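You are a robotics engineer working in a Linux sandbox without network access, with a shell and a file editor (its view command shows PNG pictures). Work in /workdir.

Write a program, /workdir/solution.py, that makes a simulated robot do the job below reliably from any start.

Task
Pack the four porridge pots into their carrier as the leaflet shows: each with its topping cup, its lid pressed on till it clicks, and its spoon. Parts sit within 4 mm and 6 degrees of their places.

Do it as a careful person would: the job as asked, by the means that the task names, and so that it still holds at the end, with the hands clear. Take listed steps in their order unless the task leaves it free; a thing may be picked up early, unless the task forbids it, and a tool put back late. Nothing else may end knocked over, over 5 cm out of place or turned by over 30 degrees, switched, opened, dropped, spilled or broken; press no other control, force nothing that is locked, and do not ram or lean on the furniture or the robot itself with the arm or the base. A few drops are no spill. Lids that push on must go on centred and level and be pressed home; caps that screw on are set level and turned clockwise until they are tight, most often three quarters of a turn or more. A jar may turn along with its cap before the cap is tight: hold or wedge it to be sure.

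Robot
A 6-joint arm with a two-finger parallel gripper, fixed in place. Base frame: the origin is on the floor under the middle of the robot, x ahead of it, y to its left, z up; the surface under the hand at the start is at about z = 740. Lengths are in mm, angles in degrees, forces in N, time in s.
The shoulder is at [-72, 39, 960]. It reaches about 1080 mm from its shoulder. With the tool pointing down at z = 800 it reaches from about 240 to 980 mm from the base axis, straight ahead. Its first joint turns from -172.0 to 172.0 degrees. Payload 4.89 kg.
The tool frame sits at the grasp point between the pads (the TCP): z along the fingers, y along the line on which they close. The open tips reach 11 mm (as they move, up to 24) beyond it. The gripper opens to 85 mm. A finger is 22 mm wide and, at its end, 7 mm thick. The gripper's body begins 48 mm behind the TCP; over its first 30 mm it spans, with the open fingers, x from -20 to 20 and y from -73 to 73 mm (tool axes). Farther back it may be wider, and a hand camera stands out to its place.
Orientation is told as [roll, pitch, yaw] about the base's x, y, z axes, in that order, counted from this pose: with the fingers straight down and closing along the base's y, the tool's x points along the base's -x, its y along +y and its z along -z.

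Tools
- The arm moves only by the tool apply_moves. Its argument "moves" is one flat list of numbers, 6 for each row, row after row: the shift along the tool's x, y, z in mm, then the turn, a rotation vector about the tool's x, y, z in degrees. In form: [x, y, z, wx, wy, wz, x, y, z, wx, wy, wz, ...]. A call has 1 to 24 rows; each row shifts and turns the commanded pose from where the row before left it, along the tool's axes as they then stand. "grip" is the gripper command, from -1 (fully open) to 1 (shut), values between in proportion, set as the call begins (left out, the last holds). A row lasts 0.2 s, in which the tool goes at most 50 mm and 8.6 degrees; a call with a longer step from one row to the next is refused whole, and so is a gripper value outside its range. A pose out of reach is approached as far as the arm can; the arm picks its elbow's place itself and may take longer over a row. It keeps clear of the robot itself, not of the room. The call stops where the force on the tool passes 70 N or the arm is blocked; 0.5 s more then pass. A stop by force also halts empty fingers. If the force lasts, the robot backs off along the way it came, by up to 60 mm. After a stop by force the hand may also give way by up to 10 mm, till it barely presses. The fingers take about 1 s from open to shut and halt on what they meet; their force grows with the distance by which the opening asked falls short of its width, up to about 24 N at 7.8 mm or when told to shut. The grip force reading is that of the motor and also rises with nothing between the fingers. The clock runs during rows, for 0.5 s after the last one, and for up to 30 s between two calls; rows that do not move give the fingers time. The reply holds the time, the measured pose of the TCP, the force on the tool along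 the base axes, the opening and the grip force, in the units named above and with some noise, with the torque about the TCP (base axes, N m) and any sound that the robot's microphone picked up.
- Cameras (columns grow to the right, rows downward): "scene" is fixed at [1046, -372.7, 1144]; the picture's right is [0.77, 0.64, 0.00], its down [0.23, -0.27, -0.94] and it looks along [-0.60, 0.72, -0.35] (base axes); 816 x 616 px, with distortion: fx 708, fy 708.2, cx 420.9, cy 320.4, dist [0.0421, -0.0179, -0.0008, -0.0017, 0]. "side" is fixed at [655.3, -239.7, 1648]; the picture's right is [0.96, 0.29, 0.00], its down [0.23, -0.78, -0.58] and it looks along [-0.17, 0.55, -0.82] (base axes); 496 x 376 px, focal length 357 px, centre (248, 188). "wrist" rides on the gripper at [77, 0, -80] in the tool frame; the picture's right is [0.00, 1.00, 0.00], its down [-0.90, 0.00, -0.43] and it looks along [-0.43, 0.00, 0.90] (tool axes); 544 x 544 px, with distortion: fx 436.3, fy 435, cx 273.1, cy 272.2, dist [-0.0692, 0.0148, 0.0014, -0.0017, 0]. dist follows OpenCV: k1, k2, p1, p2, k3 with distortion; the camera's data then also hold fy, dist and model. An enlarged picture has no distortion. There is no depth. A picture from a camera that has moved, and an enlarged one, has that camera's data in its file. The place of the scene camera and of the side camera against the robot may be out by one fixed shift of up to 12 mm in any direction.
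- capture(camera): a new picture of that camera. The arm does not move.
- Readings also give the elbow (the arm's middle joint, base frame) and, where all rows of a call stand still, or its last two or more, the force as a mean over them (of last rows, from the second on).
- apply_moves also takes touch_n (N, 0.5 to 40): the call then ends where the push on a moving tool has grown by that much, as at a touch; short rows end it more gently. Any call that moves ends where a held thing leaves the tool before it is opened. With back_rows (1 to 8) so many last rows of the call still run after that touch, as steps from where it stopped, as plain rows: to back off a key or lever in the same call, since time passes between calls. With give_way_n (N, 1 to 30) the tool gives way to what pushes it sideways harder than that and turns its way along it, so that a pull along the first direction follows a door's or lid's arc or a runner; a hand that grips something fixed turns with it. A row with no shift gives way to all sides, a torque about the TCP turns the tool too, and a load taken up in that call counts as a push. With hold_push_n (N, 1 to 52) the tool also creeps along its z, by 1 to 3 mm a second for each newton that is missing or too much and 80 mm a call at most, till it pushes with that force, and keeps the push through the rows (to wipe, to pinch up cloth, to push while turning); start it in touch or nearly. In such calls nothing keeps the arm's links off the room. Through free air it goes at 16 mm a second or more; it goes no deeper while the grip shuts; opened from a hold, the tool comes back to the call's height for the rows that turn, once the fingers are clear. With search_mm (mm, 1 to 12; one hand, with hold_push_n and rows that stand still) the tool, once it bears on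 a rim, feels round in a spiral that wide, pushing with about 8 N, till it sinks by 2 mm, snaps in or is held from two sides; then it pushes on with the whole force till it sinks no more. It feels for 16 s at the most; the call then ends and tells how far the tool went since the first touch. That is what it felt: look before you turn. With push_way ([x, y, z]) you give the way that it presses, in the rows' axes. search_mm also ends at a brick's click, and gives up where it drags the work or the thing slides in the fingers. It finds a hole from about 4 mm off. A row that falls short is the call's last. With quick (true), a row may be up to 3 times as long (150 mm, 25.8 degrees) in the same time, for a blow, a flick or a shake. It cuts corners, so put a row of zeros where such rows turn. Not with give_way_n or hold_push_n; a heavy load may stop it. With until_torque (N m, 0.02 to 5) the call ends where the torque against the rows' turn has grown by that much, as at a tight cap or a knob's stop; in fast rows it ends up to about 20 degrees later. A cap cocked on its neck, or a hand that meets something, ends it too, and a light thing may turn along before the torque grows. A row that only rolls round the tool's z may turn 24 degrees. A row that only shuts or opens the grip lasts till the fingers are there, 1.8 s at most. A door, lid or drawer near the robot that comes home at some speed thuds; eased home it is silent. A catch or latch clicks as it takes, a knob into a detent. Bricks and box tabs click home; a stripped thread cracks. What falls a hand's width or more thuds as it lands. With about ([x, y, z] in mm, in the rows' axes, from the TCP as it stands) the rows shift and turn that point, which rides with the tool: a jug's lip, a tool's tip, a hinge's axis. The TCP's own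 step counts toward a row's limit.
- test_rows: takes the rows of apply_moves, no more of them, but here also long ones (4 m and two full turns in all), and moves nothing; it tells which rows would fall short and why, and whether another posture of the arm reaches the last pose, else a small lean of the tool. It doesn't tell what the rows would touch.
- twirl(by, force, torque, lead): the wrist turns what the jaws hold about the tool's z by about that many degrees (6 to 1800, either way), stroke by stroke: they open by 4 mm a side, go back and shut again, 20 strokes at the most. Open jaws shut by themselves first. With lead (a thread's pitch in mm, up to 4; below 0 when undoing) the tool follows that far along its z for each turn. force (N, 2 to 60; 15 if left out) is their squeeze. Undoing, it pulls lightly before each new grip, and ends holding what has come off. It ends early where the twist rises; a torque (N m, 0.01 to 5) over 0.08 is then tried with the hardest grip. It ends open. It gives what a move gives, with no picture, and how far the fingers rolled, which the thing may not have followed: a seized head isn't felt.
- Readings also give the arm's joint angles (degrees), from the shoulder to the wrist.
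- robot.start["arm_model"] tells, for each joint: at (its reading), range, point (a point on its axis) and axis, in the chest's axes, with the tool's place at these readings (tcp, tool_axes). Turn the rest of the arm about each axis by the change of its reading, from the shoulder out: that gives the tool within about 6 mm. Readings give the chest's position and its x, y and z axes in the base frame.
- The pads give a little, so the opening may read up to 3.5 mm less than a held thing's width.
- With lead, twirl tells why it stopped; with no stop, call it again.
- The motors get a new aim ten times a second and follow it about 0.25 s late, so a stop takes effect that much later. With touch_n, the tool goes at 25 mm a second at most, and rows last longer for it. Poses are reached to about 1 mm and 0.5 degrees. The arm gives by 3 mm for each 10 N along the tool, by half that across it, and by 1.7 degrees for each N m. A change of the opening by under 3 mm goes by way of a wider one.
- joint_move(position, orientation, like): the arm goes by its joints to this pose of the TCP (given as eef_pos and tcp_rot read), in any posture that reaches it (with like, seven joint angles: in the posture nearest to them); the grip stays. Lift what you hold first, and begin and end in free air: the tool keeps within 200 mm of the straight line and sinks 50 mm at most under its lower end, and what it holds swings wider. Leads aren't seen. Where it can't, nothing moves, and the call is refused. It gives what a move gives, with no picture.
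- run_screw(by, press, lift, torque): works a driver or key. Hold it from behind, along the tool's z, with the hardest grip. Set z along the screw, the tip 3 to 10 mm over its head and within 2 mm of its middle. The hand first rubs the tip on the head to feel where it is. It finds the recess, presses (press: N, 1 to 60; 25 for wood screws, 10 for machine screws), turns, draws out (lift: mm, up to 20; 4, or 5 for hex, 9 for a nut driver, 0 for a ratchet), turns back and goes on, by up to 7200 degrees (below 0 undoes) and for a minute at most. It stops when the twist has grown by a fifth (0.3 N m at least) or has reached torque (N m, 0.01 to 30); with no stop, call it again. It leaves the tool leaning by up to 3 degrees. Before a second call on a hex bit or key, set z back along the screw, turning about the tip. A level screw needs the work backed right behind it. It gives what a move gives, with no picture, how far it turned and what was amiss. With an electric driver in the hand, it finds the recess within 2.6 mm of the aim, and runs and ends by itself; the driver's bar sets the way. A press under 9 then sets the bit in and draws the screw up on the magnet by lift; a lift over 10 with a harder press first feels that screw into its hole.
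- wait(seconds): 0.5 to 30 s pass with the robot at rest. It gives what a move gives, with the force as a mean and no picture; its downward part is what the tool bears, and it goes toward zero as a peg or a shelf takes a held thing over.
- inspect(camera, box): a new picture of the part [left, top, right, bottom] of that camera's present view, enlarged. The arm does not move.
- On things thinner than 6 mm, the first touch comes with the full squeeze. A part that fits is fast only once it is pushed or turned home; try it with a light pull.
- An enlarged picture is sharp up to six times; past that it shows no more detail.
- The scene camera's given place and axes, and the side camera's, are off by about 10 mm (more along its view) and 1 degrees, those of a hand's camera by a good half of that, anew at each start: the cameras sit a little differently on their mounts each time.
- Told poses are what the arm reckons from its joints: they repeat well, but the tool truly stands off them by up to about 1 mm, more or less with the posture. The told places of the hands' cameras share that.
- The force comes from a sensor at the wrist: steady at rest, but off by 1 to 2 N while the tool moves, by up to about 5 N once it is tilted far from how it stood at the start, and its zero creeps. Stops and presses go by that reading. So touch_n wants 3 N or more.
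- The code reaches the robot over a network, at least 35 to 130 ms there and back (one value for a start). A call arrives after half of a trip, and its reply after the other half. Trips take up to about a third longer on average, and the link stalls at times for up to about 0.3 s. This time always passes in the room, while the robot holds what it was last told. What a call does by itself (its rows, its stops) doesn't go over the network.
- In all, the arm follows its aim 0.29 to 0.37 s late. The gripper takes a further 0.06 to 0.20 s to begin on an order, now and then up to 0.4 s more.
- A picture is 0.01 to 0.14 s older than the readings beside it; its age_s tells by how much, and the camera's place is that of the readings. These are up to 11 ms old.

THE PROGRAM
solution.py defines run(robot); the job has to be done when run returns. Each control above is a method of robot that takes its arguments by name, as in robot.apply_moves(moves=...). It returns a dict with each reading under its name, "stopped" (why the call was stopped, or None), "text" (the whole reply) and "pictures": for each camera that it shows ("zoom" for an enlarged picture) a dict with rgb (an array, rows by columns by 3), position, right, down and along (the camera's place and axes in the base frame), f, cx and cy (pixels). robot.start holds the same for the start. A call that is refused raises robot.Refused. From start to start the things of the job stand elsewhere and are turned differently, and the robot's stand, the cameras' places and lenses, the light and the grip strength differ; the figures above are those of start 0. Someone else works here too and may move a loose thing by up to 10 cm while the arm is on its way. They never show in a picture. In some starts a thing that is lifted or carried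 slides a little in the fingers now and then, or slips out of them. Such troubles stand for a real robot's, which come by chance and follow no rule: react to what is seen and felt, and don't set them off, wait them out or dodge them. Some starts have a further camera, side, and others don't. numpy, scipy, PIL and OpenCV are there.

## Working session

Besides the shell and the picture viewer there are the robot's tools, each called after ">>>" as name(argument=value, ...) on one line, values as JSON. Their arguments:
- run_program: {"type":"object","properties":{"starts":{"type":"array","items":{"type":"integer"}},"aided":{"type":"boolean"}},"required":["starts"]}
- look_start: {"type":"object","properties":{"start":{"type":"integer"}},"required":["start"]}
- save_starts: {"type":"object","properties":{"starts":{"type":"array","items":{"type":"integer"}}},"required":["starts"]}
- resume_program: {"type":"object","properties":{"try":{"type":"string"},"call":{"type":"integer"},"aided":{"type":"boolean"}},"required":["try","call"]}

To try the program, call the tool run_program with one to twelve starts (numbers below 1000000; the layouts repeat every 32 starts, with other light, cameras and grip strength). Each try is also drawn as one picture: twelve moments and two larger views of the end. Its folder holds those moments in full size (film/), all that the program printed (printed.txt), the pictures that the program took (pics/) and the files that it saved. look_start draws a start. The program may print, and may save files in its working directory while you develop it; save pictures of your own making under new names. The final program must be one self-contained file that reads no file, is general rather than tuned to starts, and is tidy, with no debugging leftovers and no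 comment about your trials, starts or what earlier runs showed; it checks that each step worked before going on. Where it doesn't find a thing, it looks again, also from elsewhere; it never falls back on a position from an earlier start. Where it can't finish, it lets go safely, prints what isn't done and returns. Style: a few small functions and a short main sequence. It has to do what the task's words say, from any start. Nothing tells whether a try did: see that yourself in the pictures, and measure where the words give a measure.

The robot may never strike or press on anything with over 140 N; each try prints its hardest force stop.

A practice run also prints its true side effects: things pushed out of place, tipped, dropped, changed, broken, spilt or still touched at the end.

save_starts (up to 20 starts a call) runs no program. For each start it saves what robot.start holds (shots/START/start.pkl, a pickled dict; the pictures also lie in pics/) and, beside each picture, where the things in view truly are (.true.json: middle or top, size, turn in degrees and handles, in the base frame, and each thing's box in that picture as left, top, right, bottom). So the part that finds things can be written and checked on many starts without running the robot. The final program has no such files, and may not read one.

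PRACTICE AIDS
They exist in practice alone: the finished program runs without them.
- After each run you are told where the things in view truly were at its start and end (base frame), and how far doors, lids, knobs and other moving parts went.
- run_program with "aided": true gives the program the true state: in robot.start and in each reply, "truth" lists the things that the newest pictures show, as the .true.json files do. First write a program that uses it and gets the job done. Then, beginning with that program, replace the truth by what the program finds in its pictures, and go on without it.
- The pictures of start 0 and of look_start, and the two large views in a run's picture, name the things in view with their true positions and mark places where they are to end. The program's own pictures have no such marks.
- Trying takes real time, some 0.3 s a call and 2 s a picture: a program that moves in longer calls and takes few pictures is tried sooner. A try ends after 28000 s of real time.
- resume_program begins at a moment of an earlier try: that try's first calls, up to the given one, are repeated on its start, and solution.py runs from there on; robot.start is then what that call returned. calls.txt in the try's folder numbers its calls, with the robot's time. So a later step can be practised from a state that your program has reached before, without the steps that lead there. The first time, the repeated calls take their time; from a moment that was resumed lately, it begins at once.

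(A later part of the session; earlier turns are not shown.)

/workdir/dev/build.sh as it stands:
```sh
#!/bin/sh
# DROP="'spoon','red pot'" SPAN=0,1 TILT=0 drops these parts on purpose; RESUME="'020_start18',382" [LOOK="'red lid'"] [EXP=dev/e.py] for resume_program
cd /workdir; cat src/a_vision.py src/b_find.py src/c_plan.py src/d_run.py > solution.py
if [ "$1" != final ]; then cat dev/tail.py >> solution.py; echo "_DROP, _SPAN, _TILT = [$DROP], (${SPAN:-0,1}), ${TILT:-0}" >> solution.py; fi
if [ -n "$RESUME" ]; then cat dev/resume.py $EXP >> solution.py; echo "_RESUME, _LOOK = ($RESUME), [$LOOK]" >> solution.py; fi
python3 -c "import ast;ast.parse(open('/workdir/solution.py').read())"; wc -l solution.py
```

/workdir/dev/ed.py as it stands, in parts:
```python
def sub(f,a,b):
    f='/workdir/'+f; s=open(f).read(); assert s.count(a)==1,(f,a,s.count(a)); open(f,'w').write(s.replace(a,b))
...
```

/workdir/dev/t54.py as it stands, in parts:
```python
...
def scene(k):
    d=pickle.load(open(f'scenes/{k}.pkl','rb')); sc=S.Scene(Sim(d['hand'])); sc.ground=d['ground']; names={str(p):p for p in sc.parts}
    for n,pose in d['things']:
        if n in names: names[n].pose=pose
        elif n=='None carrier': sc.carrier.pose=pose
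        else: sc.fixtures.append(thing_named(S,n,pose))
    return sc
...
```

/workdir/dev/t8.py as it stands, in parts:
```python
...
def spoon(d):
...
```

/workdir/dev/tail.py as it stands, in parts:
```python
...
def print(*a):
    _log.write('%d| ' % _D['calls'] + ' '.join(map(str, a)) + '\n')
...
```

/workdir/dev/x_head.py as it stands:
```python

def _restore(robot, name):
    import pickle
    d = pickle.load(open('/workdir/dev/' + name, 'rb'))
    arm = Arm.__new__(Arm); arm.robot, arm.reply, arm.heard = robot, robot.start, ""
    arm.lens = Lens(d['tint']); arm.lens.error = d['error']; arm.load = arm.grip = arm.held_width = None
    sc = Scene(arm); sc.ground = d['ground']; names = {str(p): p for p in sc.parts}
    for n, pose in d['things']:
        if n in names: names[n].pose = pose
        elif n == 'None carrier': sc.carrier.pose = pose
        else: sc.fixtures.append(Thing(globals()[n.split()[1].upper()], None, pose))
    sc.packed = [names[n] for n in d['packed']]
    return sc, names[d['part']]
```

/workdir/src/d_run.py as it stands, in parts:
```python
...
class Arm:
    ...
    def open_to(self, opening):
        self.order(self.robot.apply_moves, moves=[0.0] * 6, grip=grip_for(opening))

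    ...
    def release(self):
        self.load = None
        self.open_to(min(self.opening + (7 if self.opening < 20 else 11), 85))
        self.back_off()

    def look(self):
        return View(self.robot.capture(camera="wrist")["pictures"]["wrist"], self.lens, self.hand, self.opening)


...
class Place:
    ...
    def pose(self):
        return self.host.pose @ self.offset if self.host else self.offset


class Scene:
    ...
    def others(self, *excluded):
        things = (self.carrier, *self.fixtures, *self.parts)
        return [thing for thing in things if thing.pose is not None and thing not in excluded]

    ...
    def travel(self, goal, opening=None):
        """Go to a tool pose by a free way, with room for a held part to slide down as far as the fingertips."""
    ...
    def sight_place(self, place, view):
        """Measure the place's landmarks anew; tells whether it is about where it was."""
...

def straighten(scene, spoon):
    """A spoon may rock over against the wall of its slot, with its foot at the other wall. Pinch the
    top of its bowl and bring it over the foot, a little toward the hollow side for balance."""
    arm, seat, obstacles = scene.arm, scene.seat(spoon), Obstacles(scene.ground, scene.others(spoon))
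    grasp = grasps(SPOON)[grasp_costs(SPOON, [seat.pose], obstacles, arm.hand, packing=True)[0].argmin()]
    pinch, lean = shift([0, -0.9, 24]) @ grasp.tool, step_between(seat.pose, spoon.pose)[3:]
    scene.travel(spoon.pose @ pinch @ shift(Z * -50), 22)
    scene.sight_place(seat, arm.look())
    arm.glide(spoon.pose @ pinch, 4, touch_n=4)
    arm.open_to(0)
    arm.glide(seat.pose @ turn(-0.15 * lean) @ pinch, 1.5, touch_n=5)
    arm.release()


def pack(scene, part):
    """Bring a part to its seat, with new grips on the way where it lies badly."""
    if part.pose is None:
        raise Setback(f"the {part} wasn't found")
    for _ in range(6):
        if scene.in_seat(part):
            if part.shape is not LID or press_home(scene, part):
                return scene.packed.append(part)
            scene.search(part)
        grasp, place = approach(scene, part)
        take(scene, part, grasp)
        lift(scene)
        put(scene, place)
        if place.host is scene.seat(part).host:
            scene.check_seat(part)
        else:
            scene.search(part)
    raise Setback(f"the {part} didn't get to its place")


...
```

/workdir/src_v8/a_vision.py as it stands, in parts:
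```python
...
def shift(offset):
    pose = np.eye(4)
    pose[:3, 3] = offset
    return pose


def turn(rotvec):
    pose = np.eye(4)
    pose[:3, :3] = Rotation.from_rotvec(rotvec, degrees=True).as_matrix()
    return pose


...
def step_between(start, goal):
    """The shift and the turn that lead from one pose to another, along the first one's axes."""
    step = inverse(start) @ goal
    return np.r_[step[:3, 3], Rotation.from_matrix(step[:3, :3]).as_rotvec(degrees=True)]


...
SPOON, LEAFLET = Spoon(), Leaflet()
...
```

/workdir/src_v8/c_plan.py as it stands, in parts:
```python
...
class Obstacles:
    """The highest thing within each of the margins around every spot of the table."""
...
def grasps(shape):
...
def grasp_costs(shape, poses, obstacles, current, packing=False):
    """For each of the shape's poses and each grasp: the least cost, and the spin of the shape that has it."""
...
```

```bash
cd /workdir/dev; cat > p46.py <<'EOF'
from ed import *
s=open('/workdir/'+D).read()
a=s.index('def straighten'); b=s.index('def pack(')
sub(D,s[a:b],'''def straighten(scene, spoon):
    """A spoon may rock over against the wall of its slot, with its foot at the other wall. Pinch the top of
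    its bowl, keeping clear of the lid, and bring it over the foot, a little toward the hollow side for balance."""
    arm, seat, obstacles = scene.arm, scene.seat(spoon), Obstacles(scene.ground, scene.others(spoon))
    grasp = grasps(SPOON)[grasp_costs(SPOON, [seat.pose], obstacles, arm.hand, packing=True)[0].argmin()]
    lean = step_between(seat.pose, spoon.pose)[3:]
    leaning, upright = (turn(lean * share) @ shift([0, -0.9, 24]) @ grasp.tool for share in ((0.55, 1, 0), -0.15))
    scene.travel(seat.pose @ leaning @ shift(Z * -50), 17)
    scene.sight_place(seat, arm.look())
    arm.glide(seat.pose @ leaning, 4, touch_n=4)
    arm.open_to(0)
    arm.glide(seat.pose @ upright, 1.5, touch_n=8)
    arm.release()


''')
EOF
python3 p46.py
cat > x3.py <<'EOF'
import sys
def run(robot):
    sc, p = _restore(robot, 's157.pkl'); arm = sc.arm
    gl = Arm.glide
    def glide(s, goal, *a, **k):
        r = gl(s, goal, *a, **k)
        if sys._getframe(1).f_code.co_name == 'straighten': print('  ', 'ok' if r else 'STOP', np.round(sc.carrier.pose[:3, :3].T @ (s.hand - goal)[:3, 3], 1), s.opening, end='')
        return r
    Arm.glide = glide
    def review():
        sc.review(); print('\nR', len(sc.packed), *['r(%.1f %.1f) |' % (*step_between(sc.seat(q).pose, q.pose)[3:5],) for q in sc.spoons])
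    for leans in (((-4, 0), (-4, 6), (-4, -6), (4, 0)), ((-4, 6), (-4, 0), (-4, 0), (0, -6))):
        print('INJECT', leans)
        for q, lean in zip(sc.spoons, leans):
            seat = sc.seat(q).pose
            g = grasps(SPOON)[grasp_costs(SPOON, [seat], Obstacles(sc.ground, sc.others(q)), arm.hand, packing=True)[0].argmin()]
            a, b = (pose @ shift(Z * 24) @ g.tool for pose in (seat, seat @ shift(Z * 12) @ turn(np.array([*lean, 0.])) @ shift(Z * -12)))
            sc.travel(a @ shift(Z * -40), 22); arm.glide(a, 4, touch_n=4); arm.open_to(0); arm.glide(b, 1.5, touch_n=3); arm.release()
        review()
        for _ in range(2):
            L = [q for q in sc.spoons if q in sc.packed and q.tilt > 2.5]
            for q in L: straighten(sc, q); print()
            if L: review()
EOF
cd ..; cat src/a_vision.py src/b_find.py src/c_plan.py src/d_run.py dev/x_head.py dev/x3.py > solution.py
```

```text
(no output)
```

>>> resume_program(try="048_start157", call=317)

```text
start 157: the program ran to its end; ended at 942 s after 132 calls; force stops 0; side effects: none; picture: runs/052_start157/film.png
truly, at the start (base frame, mm): pot carrier middle [534.0, 432.0, 756.0], turned -45.0 degrees; porridge pot middle [607.0, 503.0, 782.0], turned -68.0 degrees; hazelnut cup middle [161.0, 693.0, 759.0], turned 170.0 degrees; porridge spoon middle [241.0, 509.0, 804.0], turned -45.0 degrees; porridge pot middle [479.0, 740.0, 782.0], turned -126.0 degrees; chocolate cup middle [859.0, 353.0, 754.0], turned -143.0 degrees; porridge spoon middle [170.0, 579.0, 804.0], turned -45.0 degrees; porridge pot middle [294.0, 710.0, 792.0], turned 172.0 degrees; raspberry cup middle [260.0, 372.0, 754.0], turned 17.0 degrees; porridge spoon middle [596.0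, 139.0, 804.0], turned -44.0 degrees; porridge pot middle [499.0, 633.0, 782.0], turned 77.0 degrees; banana cup middle [413.0, 261.0, 754.0], turned -91.0 degrees; porridge spoon middle [668.0, 70.0, 804.0], turned -44.0 degrees; pot lid middle [682.0, 453.0, 750.0], turned 47.0 degrees; pot lid middle [747.0, 7.0, 750.0], turned 150.0 degrees; pot lid middle [702.0, 260.0, 760.0], turned 41.0 degrees
truly, at the end (base frame, mm): pot carrier middle [534.0, 432.0, 756.0], turned -45.0 degrees; porridge pot middle [461.0, 526.0, 796.0], turned -53.0 degrees; porridge spoon middle [424.0, 489.0, 803.0], turned -45.0 degrees; porridge pot middle [515.0, 470.0, 796.0], turned -101.0 degrees; porridge spoon middle [479.0, 433.0, 803.0], turned -45.0 degrees; porridge pot middle [572.0, 414.0, 796.0], turned 146.0 degrees; porridge spoon middle [534.0, 378.0, 803.0], turned -45.0 degrees; porridge pot middle [627.0, 360.0, 796.0], turned 61.0 degrees; porridge spoon middle [590.0, 322.0, 803.0], turned -45.0 degrees; pot lid middle [461.0, 526.0, 841.0], turned -88.0 degrees; pot lid middle [515.0, 470.0, 841.0], turned 115.0 degrees; pot lid middle [572.0, 414.0, 841.0], turned 66.0 degrees; pot lid middle [627.0, 360.0, 841.0], turned -125.0 degrees; spoon board middle [722.0, 198.0, 755.0], turned -44.0 degrees; porridge leaflet middle [758.0, 632.0, 873.0], turned -47.0 degrees
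INJECT ((-4, 0), (-4, 6), (-4, -6), (4, 0))

R 16 r(-4.7 -0.3) | r(-4.5 6.6) | r(-4.1 -6.8) | r(3.7 6.3) |
   ok [0.1 0.1 0.3] 16.8   ok [0.1 0.1 0.3] 4.8
   ok [-0.6  0.5  0.4] 16.8   ok [ 0.7  0.3 -0.1] 4.8
   ok [-0.2  1.   0.1] 16.8   ok [-0.2 -0.4  0.5] 4.8
   ok [-0.3  0.3  0.4] 16.8   ok [0.1 0.4 0.2] 4.8

R 16 r(-0.1 0.2) | r(-0.0 0.0) | r(-0.1 0.2) | r(0.1 -0.4) |
INJECT ((-4, 6), (-4, 0), (-4, 0), (0, -6))

R 16 r(-4.9 6.2) | r(-5.0 -0.8) | r(-4.8 0.2) | r(0.0 -5.0) |
   ok [ 0.1 -0.6 -0.9] 16.4   ok [ 0.2 -0.1 -0.1] 5.2
   ok [ 0.7  0.9 -0.6] 16.8   ok [ 0.3 -0.4 -0.2] 4.8
   ok [-0.6  0.4 -0.3] 16.8   ok [-0.6 -0.5  0.9] 4.8
   ok [-0.5  1.  -0.1] 16.8   ok [-0.2  0.5  0.3] 4.8

R 16 r(-0.0 0.5) | r(0.1 -0.1) | r(-0.0 0.1) | r(0.4 -0.2) |
```

```bash
cd /workdir && sh dev/build.sh final && rm -rf src_v9 && cp -r src src_v9 && cp solution.py src_v9/final.py && wc -l solution.py && awk 'length>130' solution.py | head && python -c "import ast;ast.parse(open('solution.py').read())" && grep -n -i "debug\|truth\|open(\|imwrite\|pickle" solution.py
```

```text
1562 solution.py
1562 solution.py
```

```bash
cd /workdir && cat src/d_run.py
```

```text
# ---------------------------------------------------------------- the arm

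class Setback(Exception):
    """A step didn't work out; the part is to be tried afresh."""


class Arm:
    def __init__(self, robot):
        self.robot, self.reply, self.heard = robot, robot.start, ""
        self.lens = Lens(white_balance([robot.start["pictures"]["scene"]["rgb"]]))
        self.load = self.grip = self.held_width = None

    @property
    def hand(self):
        pose = shift(self.reply["eef_pos"])
        pose[:3, :3] = Rotation.from_euler("xyz", self.reply["tcp_rot"], degrees=True).as_matrix()
        return pose @ DOWN

    @property
    def opening(self):
        return self.reply["width"]

    def order(self, control, **arguments):
        try:
            self.reply = control(**arguments)
        except self.robot.Refused as refusal:
            raise Setback(f"the robot refused: {refusal}") from refusal
        self.heard += self.reply["text"].partition("heard:")[2].partition("\n")[0]

    def follow(self, poses, **options):
        """Go through the tool poses, taking the held part along; tells whether nothing stopped the arm."""
        rows = np.array([step_between(a, b) for a, b in zip([self.hand, *poses], [*poses, poses[-1]])])
        rows[abs(rows) < 1e-6] = 0
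        for first in range(0, len(rows), 24):
            self.order(self.robot.apply_moves, moves=rows[first:first + 24].ravel().tolist(), **options)
            if self.reply["stopped"]:
                break
        stopped = self.reply["stopped"]
        if self.load:
            self.load.pose = self.hand @ self.grip
            if stopped or self.held_width - self.opening > 3:
                self.check_load()
        return not stopped

    def check_load(self):
        """Let the fingers settle, and see from their opening whether they hold the part as before."""
        self.order(self.robot.wait, seconds=1.0)
        part, shrunk, self.held_width = self.load, self.held_width - self.opening, self.opening
        if self.opening < 2:
            self.load = None
            raise Setback(f"the {part} slipped out of the fingers")
        if shrunk > 3:
            raise Setback(f"the {part} turned in the fingers")

    def glide(self, goal, step=20.0, **options):
        """Go straight to a nearby pose."""
        start = self.hand
        way, rotvec = np.split(step_between(start, goal), 2)
        count = int(max(np.linalg.norm(way) / step, np.linalg.norm(rotvec) / 3)) + 1
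        return self.follow([start @ shift(way * t) @ turn(rotvec * t) for t in np.arange(1, count + 1) / count], **options)

    def back_off(self):
        self.glide(self.hand @ shift(Z * -APPROACH), 12)

    def open_to(self, opening):
        self.order(self.robot.apply_moves, moves=[0.0] * 6, grip=grip_for(opening))

    def hold(self, part):
        self.load, self.grip, self.held_width = part, inverse(self.hand) @ part.pose, self.opening

    def hand_for(self, pose, above=0.0):
        """The tool's pose that brings the held part so far above a pose."""
        return shift(Z * above) @ pose @ inverse(self.grip)

    def load_points(self, sunk=0.0):
        """The held part's points in the tool frame, as they would be had it slid down by so much."""
        return np.pad(apply(inverse(self.hand), self.load.hull - Z * sunk), ((0, 0), (0, 1)))

    def release(self):
        self.load = None
        self.open_to(min(self.opening + (7 if self.opening < 20 else 11), 85))
        self.back_off()

    def look(self):
        return View(self.robot.capture(camera="wrist")["pictures"]["wrist"], self.lens, self.hand, self.opening)


def grip_for(opening):
    return float(np.clip(1 - 2 * opening / 85, -1, 1))


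def looking_at(place, yaw, distance):
    """The downward tool pose from which the camera has the place in the middle of its picture."""
    return shift(place) @ turn(Z * yaw) @ DOWN @ shift(-np.array([77, 0, -80]) - distance * np.array([-0.43, 0, 0.9]))


def around_base(azimuth, radius):
    return shift(BASE * (1, 1, 0)) @ turn(Z * azimuth) @ shift([radius, 0, 1070]) @ DOWN


# ---------------------------------------------------------------- what is where

ABOVE_ALL = 880.0
WIDE = (14, 10, 6, 4, 3, 2)
SEEN = 0.3


@dataclass
class Place:
    """Where a part can be put: the thing that takes it (None for the table or a tray), the part's pose
    in that thing's frame, how deep it goes in, the things to steer by, and from how high both show well."""
    host: Thing
    offset: np.ndarray
    depth: float
    landmarks: tuple = ()
    headroom: float = 25

    @property
    def pose(self):
        return self.host.pose @ self.offset if self.host else self.offset


class Scene:
    """Knows the things on the table, and moves the arm among them to look at them."""

    def __init__(self, arm):
        self.arm, self.carrier, self.fixtures, self.ground = arm, Thing(CARRIER), [], level_ground(ABOVE_ALL)
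        self.pots, self.lids, self.spoons = ([Thing(shape, day[0]) for day in DAYS] for shape in (POT, LID, SPOON))
        self.cups = [Thing(PLAIN_CUP if day[1] in ("banana", "chocolate") else CUP, day[1]) for day in DAYS]
        self.parts = self.pots + self.cups + self.lids + self.spoons
        self.packed, self.views = [], {part: [] for part in self.parts}
        self.fan_offsets, self.origin = cycle([(0, 0), (10, 70), (-10, 30)]), None
        self.doubts = {part: np.zeros(len(grasps(part.shape))) for part in self.parts}

    def others(self, *excluded):
        things = (self.carrier, *self.fixtures, *self.parts)
        return [thing for thing in things if thing.pose is not None and thing not in excluded]

    def beneath(self, part):
        """The parts that have to be packed before this one."""
        index = self.parts.index(part)
        return self.parts[index % 4:index:4]

    def seat(self, part):
        day, landmarks = self.parts.index(part) % 4, (self.carrier, *self.beneath(part))
        if part.shape is POT:
            return Place(self.carrier, shift(HOLES[day] - Z * 20), 20, landmarks)
        if part.shape is SPOON:
            return Place(self.carrier, shift(SLOTS[day] - Z * 24), 24, landmarks[::3], 65)
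        return Place(self.pots[day], shift(Z * (78 if part.shape is LID else 67)), 18, landmarks)

    def in_seat(self, part):
        """Whether the part is in its seat, as far as pictures can tell. A spoon may lean in its slot."""
        seat = part.at(self.seat(part).pose)
        off = np.linalg.norm(part.middle - seat.middle)
        if part.shape is SPOON:
            return off < 7.5 and angle(part.pose[:3, 1], seat.pose[:3, 1]) < 20 and part.tilt < 11
        return off < 4.5 and part.tilt < 8

    def travel(self, goal, opening=None):
        """Go to a tool pose by a free way, with room for a held part to slide down as far as the fingertips."""
        arm, obstacles = self.arm, Obstacles(self.ground, self.others(self.arm.load))
        points, load = hand_points(round(arm.opening), opening or round(arm.opening)), None
        if arm.load:
            slack = arm.load.hull[:, 2].max() - apply(arm.hand, Z * tip_length(arm.opening))[2]
            load, points = arm.load_points()[:, :3], np.vstack([points, arm.load_points(np.clip(slack - 14, 0, 22))])
        poses = route(arm.hand, goal, obstacles, points, load)
        if poses is None:
            raise Setback("there is no free way")
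        arm.follow(poses, **({"grip": grip_for(opening)} if opening else {}))
        if np.linalg.norm((arm.hand - goal)[:3, 3]) > 15:
            raise Setback("the arm was stopped on its way")

    def views_from(self, hands):
        """Views from these tool poses, each raised as far as it takes to keep clear."""
        views, headroom = [], Obstacles(self.ground, self.others()).headroom(np.array(hands), hand_points(85), ROOMY)
        for hand, room in zip(hands, headroom):
            with suppress(Setback):
                self.travel(shift(Z * max(18 - room, 0)) @ hand, 85)
                views.append(self.arm.look())
        return views

    def views_of(self, place, distance, turns=(-110, 0, 110)):
        """Views from several sides of a place, or of the nearest spot that is easy to reach."""
        out = (place - BASE) * (1, 1, 0)
        aim = place - out + unit(out) * np.clip(np.linalg.norm(out), 430, 790)
        return self.views_from([looking_at(aim, heading(out) + by, distance) for by in turns])

    def fan(self):
        """Views of the whole table, each time from other spots."""
        middle, (aside, out) = heading(self.carrier.middle - BASE), next(self.fan_offsets)
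        stations = [(by, 440) for by in (-40, -20, 0, 20, 40)] + [(by, 660) for by in (34, 17, 0, -17, -34)]
        side = 1 if heading(self.arm.hand[:3, 3] - BASE) < middle else -1
        return self.views_from([around_base(middle + aside + side * by, radius + out) for by, radius in stations])

    def first_views(self):
        """Views of the carrier that calibrate the camera. The scene camera tells roughly where to look."""
        scene = View(self.arm.robot.start["pictures"]["scene"], Lens(self.arm.lens.tint))
        spots = np.vstack([scene.blobs(colour, TRAY_TOP + 20, 600, 12000) for colour in ("yellow", "green")]) - BASE
        azimuths = [heading(spot) for spot in spots if 350 < np.hypot(*spot[:2]) < 1100] or [heading(self.arm.hand[:3, 3])]
        views = []
        for by, radius in product((0, -20, 20, -40, 40), (560, 440, 680)):
            views += self.views_from([around_base((min(azimuths) + max(azimuths)) / 2 + by, radius)])
            self.carrier.pose = sight_carrier(views[-1]) if views else None
            for turns in ((0, -85, 85), (-45, 45)) if self.carrier.pose is not None else ():
                views += self.views_of(self.carrier.middle, 320, turns)
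                if calibrate(self.carrier, views) > 0.75:
                    return views
        raise Setback("the carrier wasn't found")

    def survey(self):
        """Find the carrier, the leaflet, the walls, the parts and the trays."""
        views = self.first_views() + self.fan()
        self.arm.lens.tint = white_balance([view.rgb for view in views])
        for view in views:
            view.masks.clear()
        fit(self.carrier, views, LEVEL, (4, 3, 2, 2), calibrate=True)
        leaflet = find_marked(LEAFLET, LEAFLET.marks, [day[0] for day in DAYS], views, least=0.5)
        self.fixtures += [Thing(LEAFLET, None, leaflet)] if leaflet is not None else []
        doubtful = [part for part in self.parts if not self.spot(part, views)]
        if doubtful:
            views += self.fan()
            for part in doubtful:
                self.spot(part, views)
        self.ground = map_ground(views)
        self.fixtures += find_trays(self.spoons, views, self.others())

    def note(self, part, views):
        """Keep the views in which a part was just measured, and correct what its outline leaves in doubt."""
        self.views[part] = views
        settle(part, views[0])
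        if part.shape is LID and wrong_way_up(part, views, self.others(part)):
            part.pose = part.pose @ shift(Z * LID.height) @ turn(X * 180)

    def spot(self, part, views):
        """Find the part in the views; tells whether its pose is beyond doubt."""
        part.pose, sure = find_part(part, views, self.others(part))
        if part.pose is not None:
            self.note(part, best_views(part.middle, views)[:3])
        return sure

    def search(self, part):
        """Look for a part around where it last was, then all over the table."""
        last, part.pose = part.at(part.pose), None
        views = [] if last.pose is None else self.views_of(np.r_[last.middle[:2], TRAY_TOP + 30], 330)
        if not self.spot(part, views):
            self.spot(part, views + self.fan())
        if part.pose is None:
            raise Setback(f"the {part} wasn't found")

    def examine(self, part):
        """Look at the part from where the hand is; tells how far off it was thought to be.
        From so near it also shows which way a standing spoon faces."""
        view, others, best, least = self.arm.look(), self.others(part), None, SEEN
        for by in (0, 180) if part.shape is SPOON and part.tilt < 60 else (0,):
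            found = part.at(part.pose @ turn(Z * by))
            fit(found, [view, *self.views[part]], freedom(part), WIDE, others)
            support = fit(found.at(found.pose), [view], (1, 1, 1, 1, 1, 1), (4, 3), others)
            if support > least:
                best, least = found, support + 0.03
        if best is None:
            return np.inf
        before, part.pose = part.hull, best.pose
        self.note(part, [view, *self.views[part]][:4])
        return np.linalg.norm(part.hull - before, axis=1).max()

    def move(self, thing, pose):
        """Note a new pose; what is packed goes along with the carrier."""
        for part in self.packed if thing is self.carrier else ():
            part.pose = pose @ inverse(thing.pose) @ part.pose
        thing.pose = pose

    def search_carrier(self):
        """Make sure of the carrier: where it last was, else by its slots."""
        riders, views = [part.at(inverse(self.carrier.pose) @ part.pose) for part in self.packed], []
        for by in (0, -80, 80):
            views += self.views_of(self.carrier.middle, 360, (by,))
            found = self.carrier.at(self.carrier.pose)
            if fit(found, views, LEVEL, WIDE, self.others(self.carrier)) < 0.55:
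                loose = self.others(self.carrier, *self.packed)
                found.pose = find_marked(CARRIER, SLOTS, ["slot"] * 4, views, LEVEL, riders, loose, 0.5)
            if found.pose is not None:
                return self.move(self.carrier, found.pose)
        raise Setback("the carrier wasn't found")

    def sight_place(self, place, view):
        """Measure the place's landmarks anew; tells whether it is about where it was."""
        seen = not place.landmarks
        for thing in place.landmarks:
            found = thing.at(thing.pose)
            if fit(found, [view], (3, 3, 0.01, 0.01, 0.01, 2), WIDE[1:], self.others(thing)) > SEEN + 0.05:
                seen = True
                self.move(thing, found.pose)
        return seen

    def sight_load(self, view):
        """Measure how the part sits in the fingers: it can slide along the pads and turn between them,
        and a spoon that has slid down to their tips can swing aside. Such a change has to fit clearly better."""
        part, across, tips = self.arm.load, abs(self.arm.grip[1, :3]), self.arm.hand @ shift(Z * tip_length(0))
        spread, fits = np.r_[2.5 - 1.8 * across, 0.8 + 3 * across], []
        for swing, slide in product((0, -8, 8, -16, 16) if part.shape is SPOON else (0,), (0, 7, 14, 21)):
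            guess = part.at(tips @ turn(X * swing) @ inverse(tips) @ shift(Z * -slide) @ part.pose)
            support = fit(guess, [view], spread * (2 if swing else 1), WIDE, self.others(part))
            fits.append((support - 0.15 * bool(swing or slide), guess.pose))
        part.pose = max(fits, key=lambda pair: pair[0])[1]
        self.arm.hold(part)

    def seen_in_seat(self, part, views):
        leans = product((0, -4, 4), (0, -6, 6), [0]) if part.shape is SPOON else [(0, 0, 0)]
        guesses = [part.at(self.seat(part).pose @ turn(lean)) for lean in leans]
        supports = [fit(guess, views, (2, 2, 1, 3, 3, 2), WIDE[1:], self.others(part)) for guess in guesses]
        part.pose = guesses[np.argmax(supports)].pose
        return max(supports) > SEEN and self.in_seat(part)

    def check_seat(self, part):
        """Measure a part that was put into its seat, from where the hand is or else from all round."""
        view, part.pose = self.arm.look(), self.seat(part).pose
        if not self.sight_place(self.seat(part), view):
            raise Setback(f"the place for the {part} isn't where it was")
        if not self.seen_in_seat(part, [view]):
            self.search(part)

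    def review(self):
        """Look the packed parts over once more, and strike off those that have left their seats."""
        views = self.views_of(self.carrier.middle, 360, (-80, 0, 80))
        for part in [part for part in self.packed if part not in self.cups]:
            if not self.seen_in_seat(part, views):
                self.packed.remove(part)


# ---------------------------------------------------------------- handling

def parking_places(scene, part, obstacles):
    """Places where the part can be put down to be gripped anew."""
    places = []
    for spot in parking_spots(obstacles, part.middle):
        ways = flat_spoon(8) if part.shape is SPOON else tipped([0, 180], 1) + tipped([88], 8)
        places += [Place(None, rested(part.at(turn(Z * heading(spot - BASE)) @ way), spot), 6) for way in ways]
    for holder in scene.fixtures if part.shape is SPOON else ():
        vacant = all(np.linalg.norm(other.middle - holder.middle) > 60 for other in scene.others(part, *scene.fixtures))
        if holder.shape is HOLDER and vacant:
            places += [Place(holder, turn(Z * by), 20, (holder,)) for by in (0, 180)]
    return places


def plan(scene, part):
    """The next step toward the part's seat: the grasp, the part's spin for it and the place to bring it to; or None."""
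    obstacles, current, places = Obstacles(scene.ground, scene.others(part)), scene.arm.hand, [scene.seat(part)]
    (takes,), (take_spins,) = grasp_costs(part.shape, [part.pose], obstacles, current)
    around_seat = Obstacles(scene.ground, scene.others(part, *scene.beneath(part)))
    puts, spins = grasp_costs(part.shape, [places[0].pose], around_seat, current, packing=True)
    if np.isinf(takes + puts).all() and np.isfinite(takes).any():
        places += parking_places(scene, part, obstacles)
        parked = grasp_costs(part.shape, [place.pose for place in places], obstacles, current)
        puts, spins = np.vstack([puts, parked[0][1:]]), np.vstack([spins, parked[1][1:]])
    step = next_step(takes + scene.doubts[part], puts)
    if step is None:
        return None
    where, how = step
    scene.doubts[part][how] += 15
    return grasps(part.shape)[how], take_spins[how], replace(places[where], offset=places[where].offset @ spins[where, how])


def drag_clear(scene, part):
    """Drag a spoon that leaves no room for the fingers, by pressing on it with their shut tips."""
    arm, obstacles = scene.arm, Obstacles(scene.ground, scene.others(part))
    drag = best_drag(part, obstacles, arm.hand) if part.shape is SPOON and not part.standing_spoon else None
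    if drag is None:
        raise Setback(f"the {part} can't be reached")
    hand, way = drag
    scene.travel(hand @ shift(Z * -APPROACH), 1)
    if arm.glide(shift(Z * 6) @ hand, 5, touch_n=5):
        arm.glide(shift(Z * -4) @ hand, 1, touch_n=3)
        arm.glide(shift(way) @ arm.hand, 4, hold_push_n=4, push_way=(-arm.hand[2, :3]).tolist())
    arm.back_off()


def approach(scene, part):
    """Bring the open hand before the part, with the part seen where it is thought to be; tells the grasp and the place."""
    for _ in range(5):
        step, error = plan(scene, part), np.inf
        if step is None:
            drag_clear(scene, part)
        else:
            grasp, spin, place = step
            part.pose = part.pose @ spin
            scene.travel(part.pose @ grasp.tool @ shift(Z * -APPROACH), grasp.opening)
            error = scene.examine(part)
            if error < 5:
                return grasp, place
        if error == np.inf:
            scene.search(part)
    raise Setback(f"the {part} wasn't got at")


def take(scene, part, grasp):
    """Close the fingers on the part."""
    arm = scene.arm
    if not arm.glide(part.pose @ grasp.tool, 5, touch_n=5) or scene.examine(part) > 4:
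        arm.back_off()
        raise Setback(f"the {part} wasn't between the fingers")
    if np.linalg.norm((part.pose @ grasp.tool - arm.hand)[:3, 3]) > 1:
        arm.glide(part.pose @ grasp.tool, 2, touch_n=5)
    if grasp.feel is not None:
        arm.glide(part.pose @ shift(grasp.feel) @ grasp.tool, 1, touch_n=3)
    arm.open_to(0)
    if abs(arm.opening - grasp.width) > 3:
        arm.release()
        raise Setback(f"the grip on the {part} failed")
    off_centre = (inverse(arm.hand) @ part.pose @ grasp.tool)[1, 3]
    part.pose, scene.views[part] = shift(-off_centre * arm.hand[:3, 1]) @ part.pose, []
    scene.origin = part.pose
    arm.hold(part)


def lift(scene):
    """Lift the held part. One that lies against another is first drawn aside, lest it catch under that one's rim."""
    arm, obstacles = scene.arm, Obstacles(scene.ground, scene.others(scene.arm.load))
    ways = [0 * X] + [apply(turn(Z * yaw), X * far) for far, yaw in product((8, 16), range(0, 360, 30))]
    hands = np.array([shift(way + Z * 12) @ arm.hand for way in ways])
    room = np.minimum(obstacles.clearance(hands, arm.load_points()), 8)
    room[obstacles.clearance(hands, hand_points(round(arm.opening))) < 0] = -1
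    if room.max() > max(room[0], 2) and not arm.load.standing_spoon:
        arm.glide(hands[room.argmax()], 2, touch_n=3)
    arm.glide(shift(Z * 35) @ arm.hand, 10)


def hover(scene, place):
    """Bring the held part over the place and measure both."""
    arm = scene.arm
    scene.travel(arm.hand_for(place.pose, place.depth + place.headroom))
    view = arm.look()
    scene.sight_load(view)
    if not scene.sight_place(place, view):
        raise Setback(f"the place for the {arm.load} isn't where it was")


def lower(arm, place, aside):
    """Lower the held part into the place; tells whether it went in. A picture hardly
    shows how far a spoon sticks out of the fingers, but meeting the rim does."""
    part, goal = arm.load, place.pose @ shift(aside)
    arm.glide(arm.hand_for(goal, place.depth + 12), 5, touch_n=5)
    arm.glide(arm.hand_for(goal, place.depth + 3), 2, touch_n=5)
    arm.glide(arm.hand_for(goal, -4), 1.5, touch_n=7 if place.host else 4)
    height = (part.pose - goal)[2, 3]
    inside = place.host is None or height < (9 if part.shape is SPOON else 4)
    if part.shape is SPOON and not inside and height < place.depth + 16:
        part.pose = shift(Z * (place.depth - height)) @ part.pose
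        arm.hold(part)
    return inside


def put(scene, place):
    """Put the held part into the place, trying a little to each side if it meets the rim."""
    sides = (Y, -Y, 2 * Y, -2 * Y, 3 * Y, -3 * Y) if scene.arm.load.shape is SPOON else (X, -X, Y, -Y)
    for side in (0 * X, 0 * X, *sides):
        hover(scene, place)
        if lower(scene.arm, place, 1.4 * side):
            return scene.arm.release()
    raise Setback(f"the {scene.arm.load} didn't go in")


def safe_place(scene):
    """A free spot for the held part, away from the table's edge, or else where it was taken from."""
    arm, obstacles = scene.arm, Obstacles(scene.ground, scene.others(scene.arm.load))
    poses = [scene.origin] + [rested(arm.load.at(turn(Z * yaw) @ scene.origin), spot)
                              for spot, yaw in product(parking_spots(obstacles, arm.load.middle), range(0, 360, 45))]
    hands = np.array([arm.hand_for(pose, 4) for pose in poses])
    costs = hand_costs([hands, hands @ shift(Z * -APPROACH)], hand_points(round(arm.opening) + 11), obstacles, arm.hand)
    costs[0] = 1000
    return Place(None, poses[costs.argmin()], 20)


def let_go(scene):
    """Put a held part down at a safe place, or failing that where the hand is."""
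    arm = scene.arm
    with suppress(Setback):
        if arm.load:
            put(scene, safe_place(scene))
    with suppress(Setback):
        if arm.load:
            arm.glide(shift(Z * (TABLE - arm.load.hull[:, 2].min())) @ arm.hand, 5, touch_n=4)
    if arm.load:
        arm.release()


def press_home(scene, lid):
    """Press a lid with the shut fingertips unless it has clicked already; tells whether it then has."""
    arm = scene.arm
    if "snap" not in arm.heard:
        top = shift(apply(lid.pose, Z * (LID.height + tip_length(0)))) @ turn(Z * heading(-arm.hand[:3, 0])) @ DOWN
        scene.travel(shift(Z * 25) @ top, 1)
        arm.glide(shift(Z * -14) @ top, 1.5, touch_n=25)
        arm.back_off()
    return "snap" in arm.heard


def straighten(scene, spoon):
    """A spoon may rock over against the wall of its slot, with its foot at the other wall. Pinch the top of
    its bowl, keeping clear of the lid, and bring it over the foot, a little toward the hollow side for balance."""
    arm, seat, obstacles = scene.arm, scene.seat(spoon), Obstacles(scene.ground, scene.others(spoon))
    grasp = grasps(SPOON)[grasp_costs(SPOON, [seat.pose], obstacles, arm.hand, packing=True)[0].argmin()]
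    lean = step_between(seat.pose, spoon.pose)[3:]
    leaning, upright = (turn(lean * share) @ shift([0, -0.9, 24]) @ grasp.tool for share in ((0.55, 1, 0), -0.15))
    scene.travel(seat.pose @ leaning @ shift(Z * -50), 17)
    scene.sight_place(seat, arm.look())
    arm.glide(seat.pose @ leaning, 4, touch_n=4)
    arm.open_to(0)
    arm.glide(seat.pose @ upright, 1.5, touch_n=8)
    arm.release()


def pack(scene, part):
    """Bring a part to its seat, with new grips on the way where it lies badly."""
    if part.pose is None:
        raise Setback(f"the {part} wasn't found")
    for _ in range(6):
        if scene.in_seat(part):
            if part.shape is not LID or press_home(scene, part):
                return scene.packed.append(part)
            scene.search(part)
        grasp, place = approach(scene, part)
        take(scene, part, grasp)
        lift(scene)
        put(scene, place)
        if place.host is scene.seat(part).host:
            scene.check_seat(part)
        else:
            scene.search(part)
    raise Setback(f"the {part} didn't get to its place")


def attempt(scene, part):
    """Try a few times to pack a part, looking anew for it and for the carrier after each setback."""
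    scene.arm.heard = ""
    for _ in range(4):
        try:
            return pack(scene, part)
        except Setback as setback:
            print(f"Setback: {setback}.")
        let_go(scene)
        with suppress(Setback):
            scene.search(part)
        with suppress(Setback):
            scene.search_carrier()


def pack_step(scene, parts):
    """One step of the leaflet: the upright parts first, and in a second round those that were left over."""
    for part in sorted(parts, key=lambda part: part.pose is None or part.tilt > 30) * 2:
        if part not in scene.packed and all(earlier in scene.packed for earlier in scene.beneath(part)):
            attempt(scene, part)


def finish(scene):
    """Look everything over, and again after each spoon that had to be stood upright."""
    scene.review()
    for spoon in scene.spoons * 3:
        if spoon in scene.packed and spoon.tilt > 2.5:
            straighten(scene, spoon)
            scene.review()
    scene.packed = [part for part in scene.packed if part.shape is not SPOON or part.tilt < 5]


def run(robot):
    scene = Scene(Arm(robot))
    try:
        scene.survey()
        for parts in (scene.pots, scene.cups, scene.lids, scene.spoons):
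            pack_step(scene, parts)
        finish(scene)
    except Setback as setback:
        print(f"Setback: {setback}.")
    for part in scene.parts:
        if part not in scene.packed:
            print(f"Not done: the {part} isn't packed.")
```

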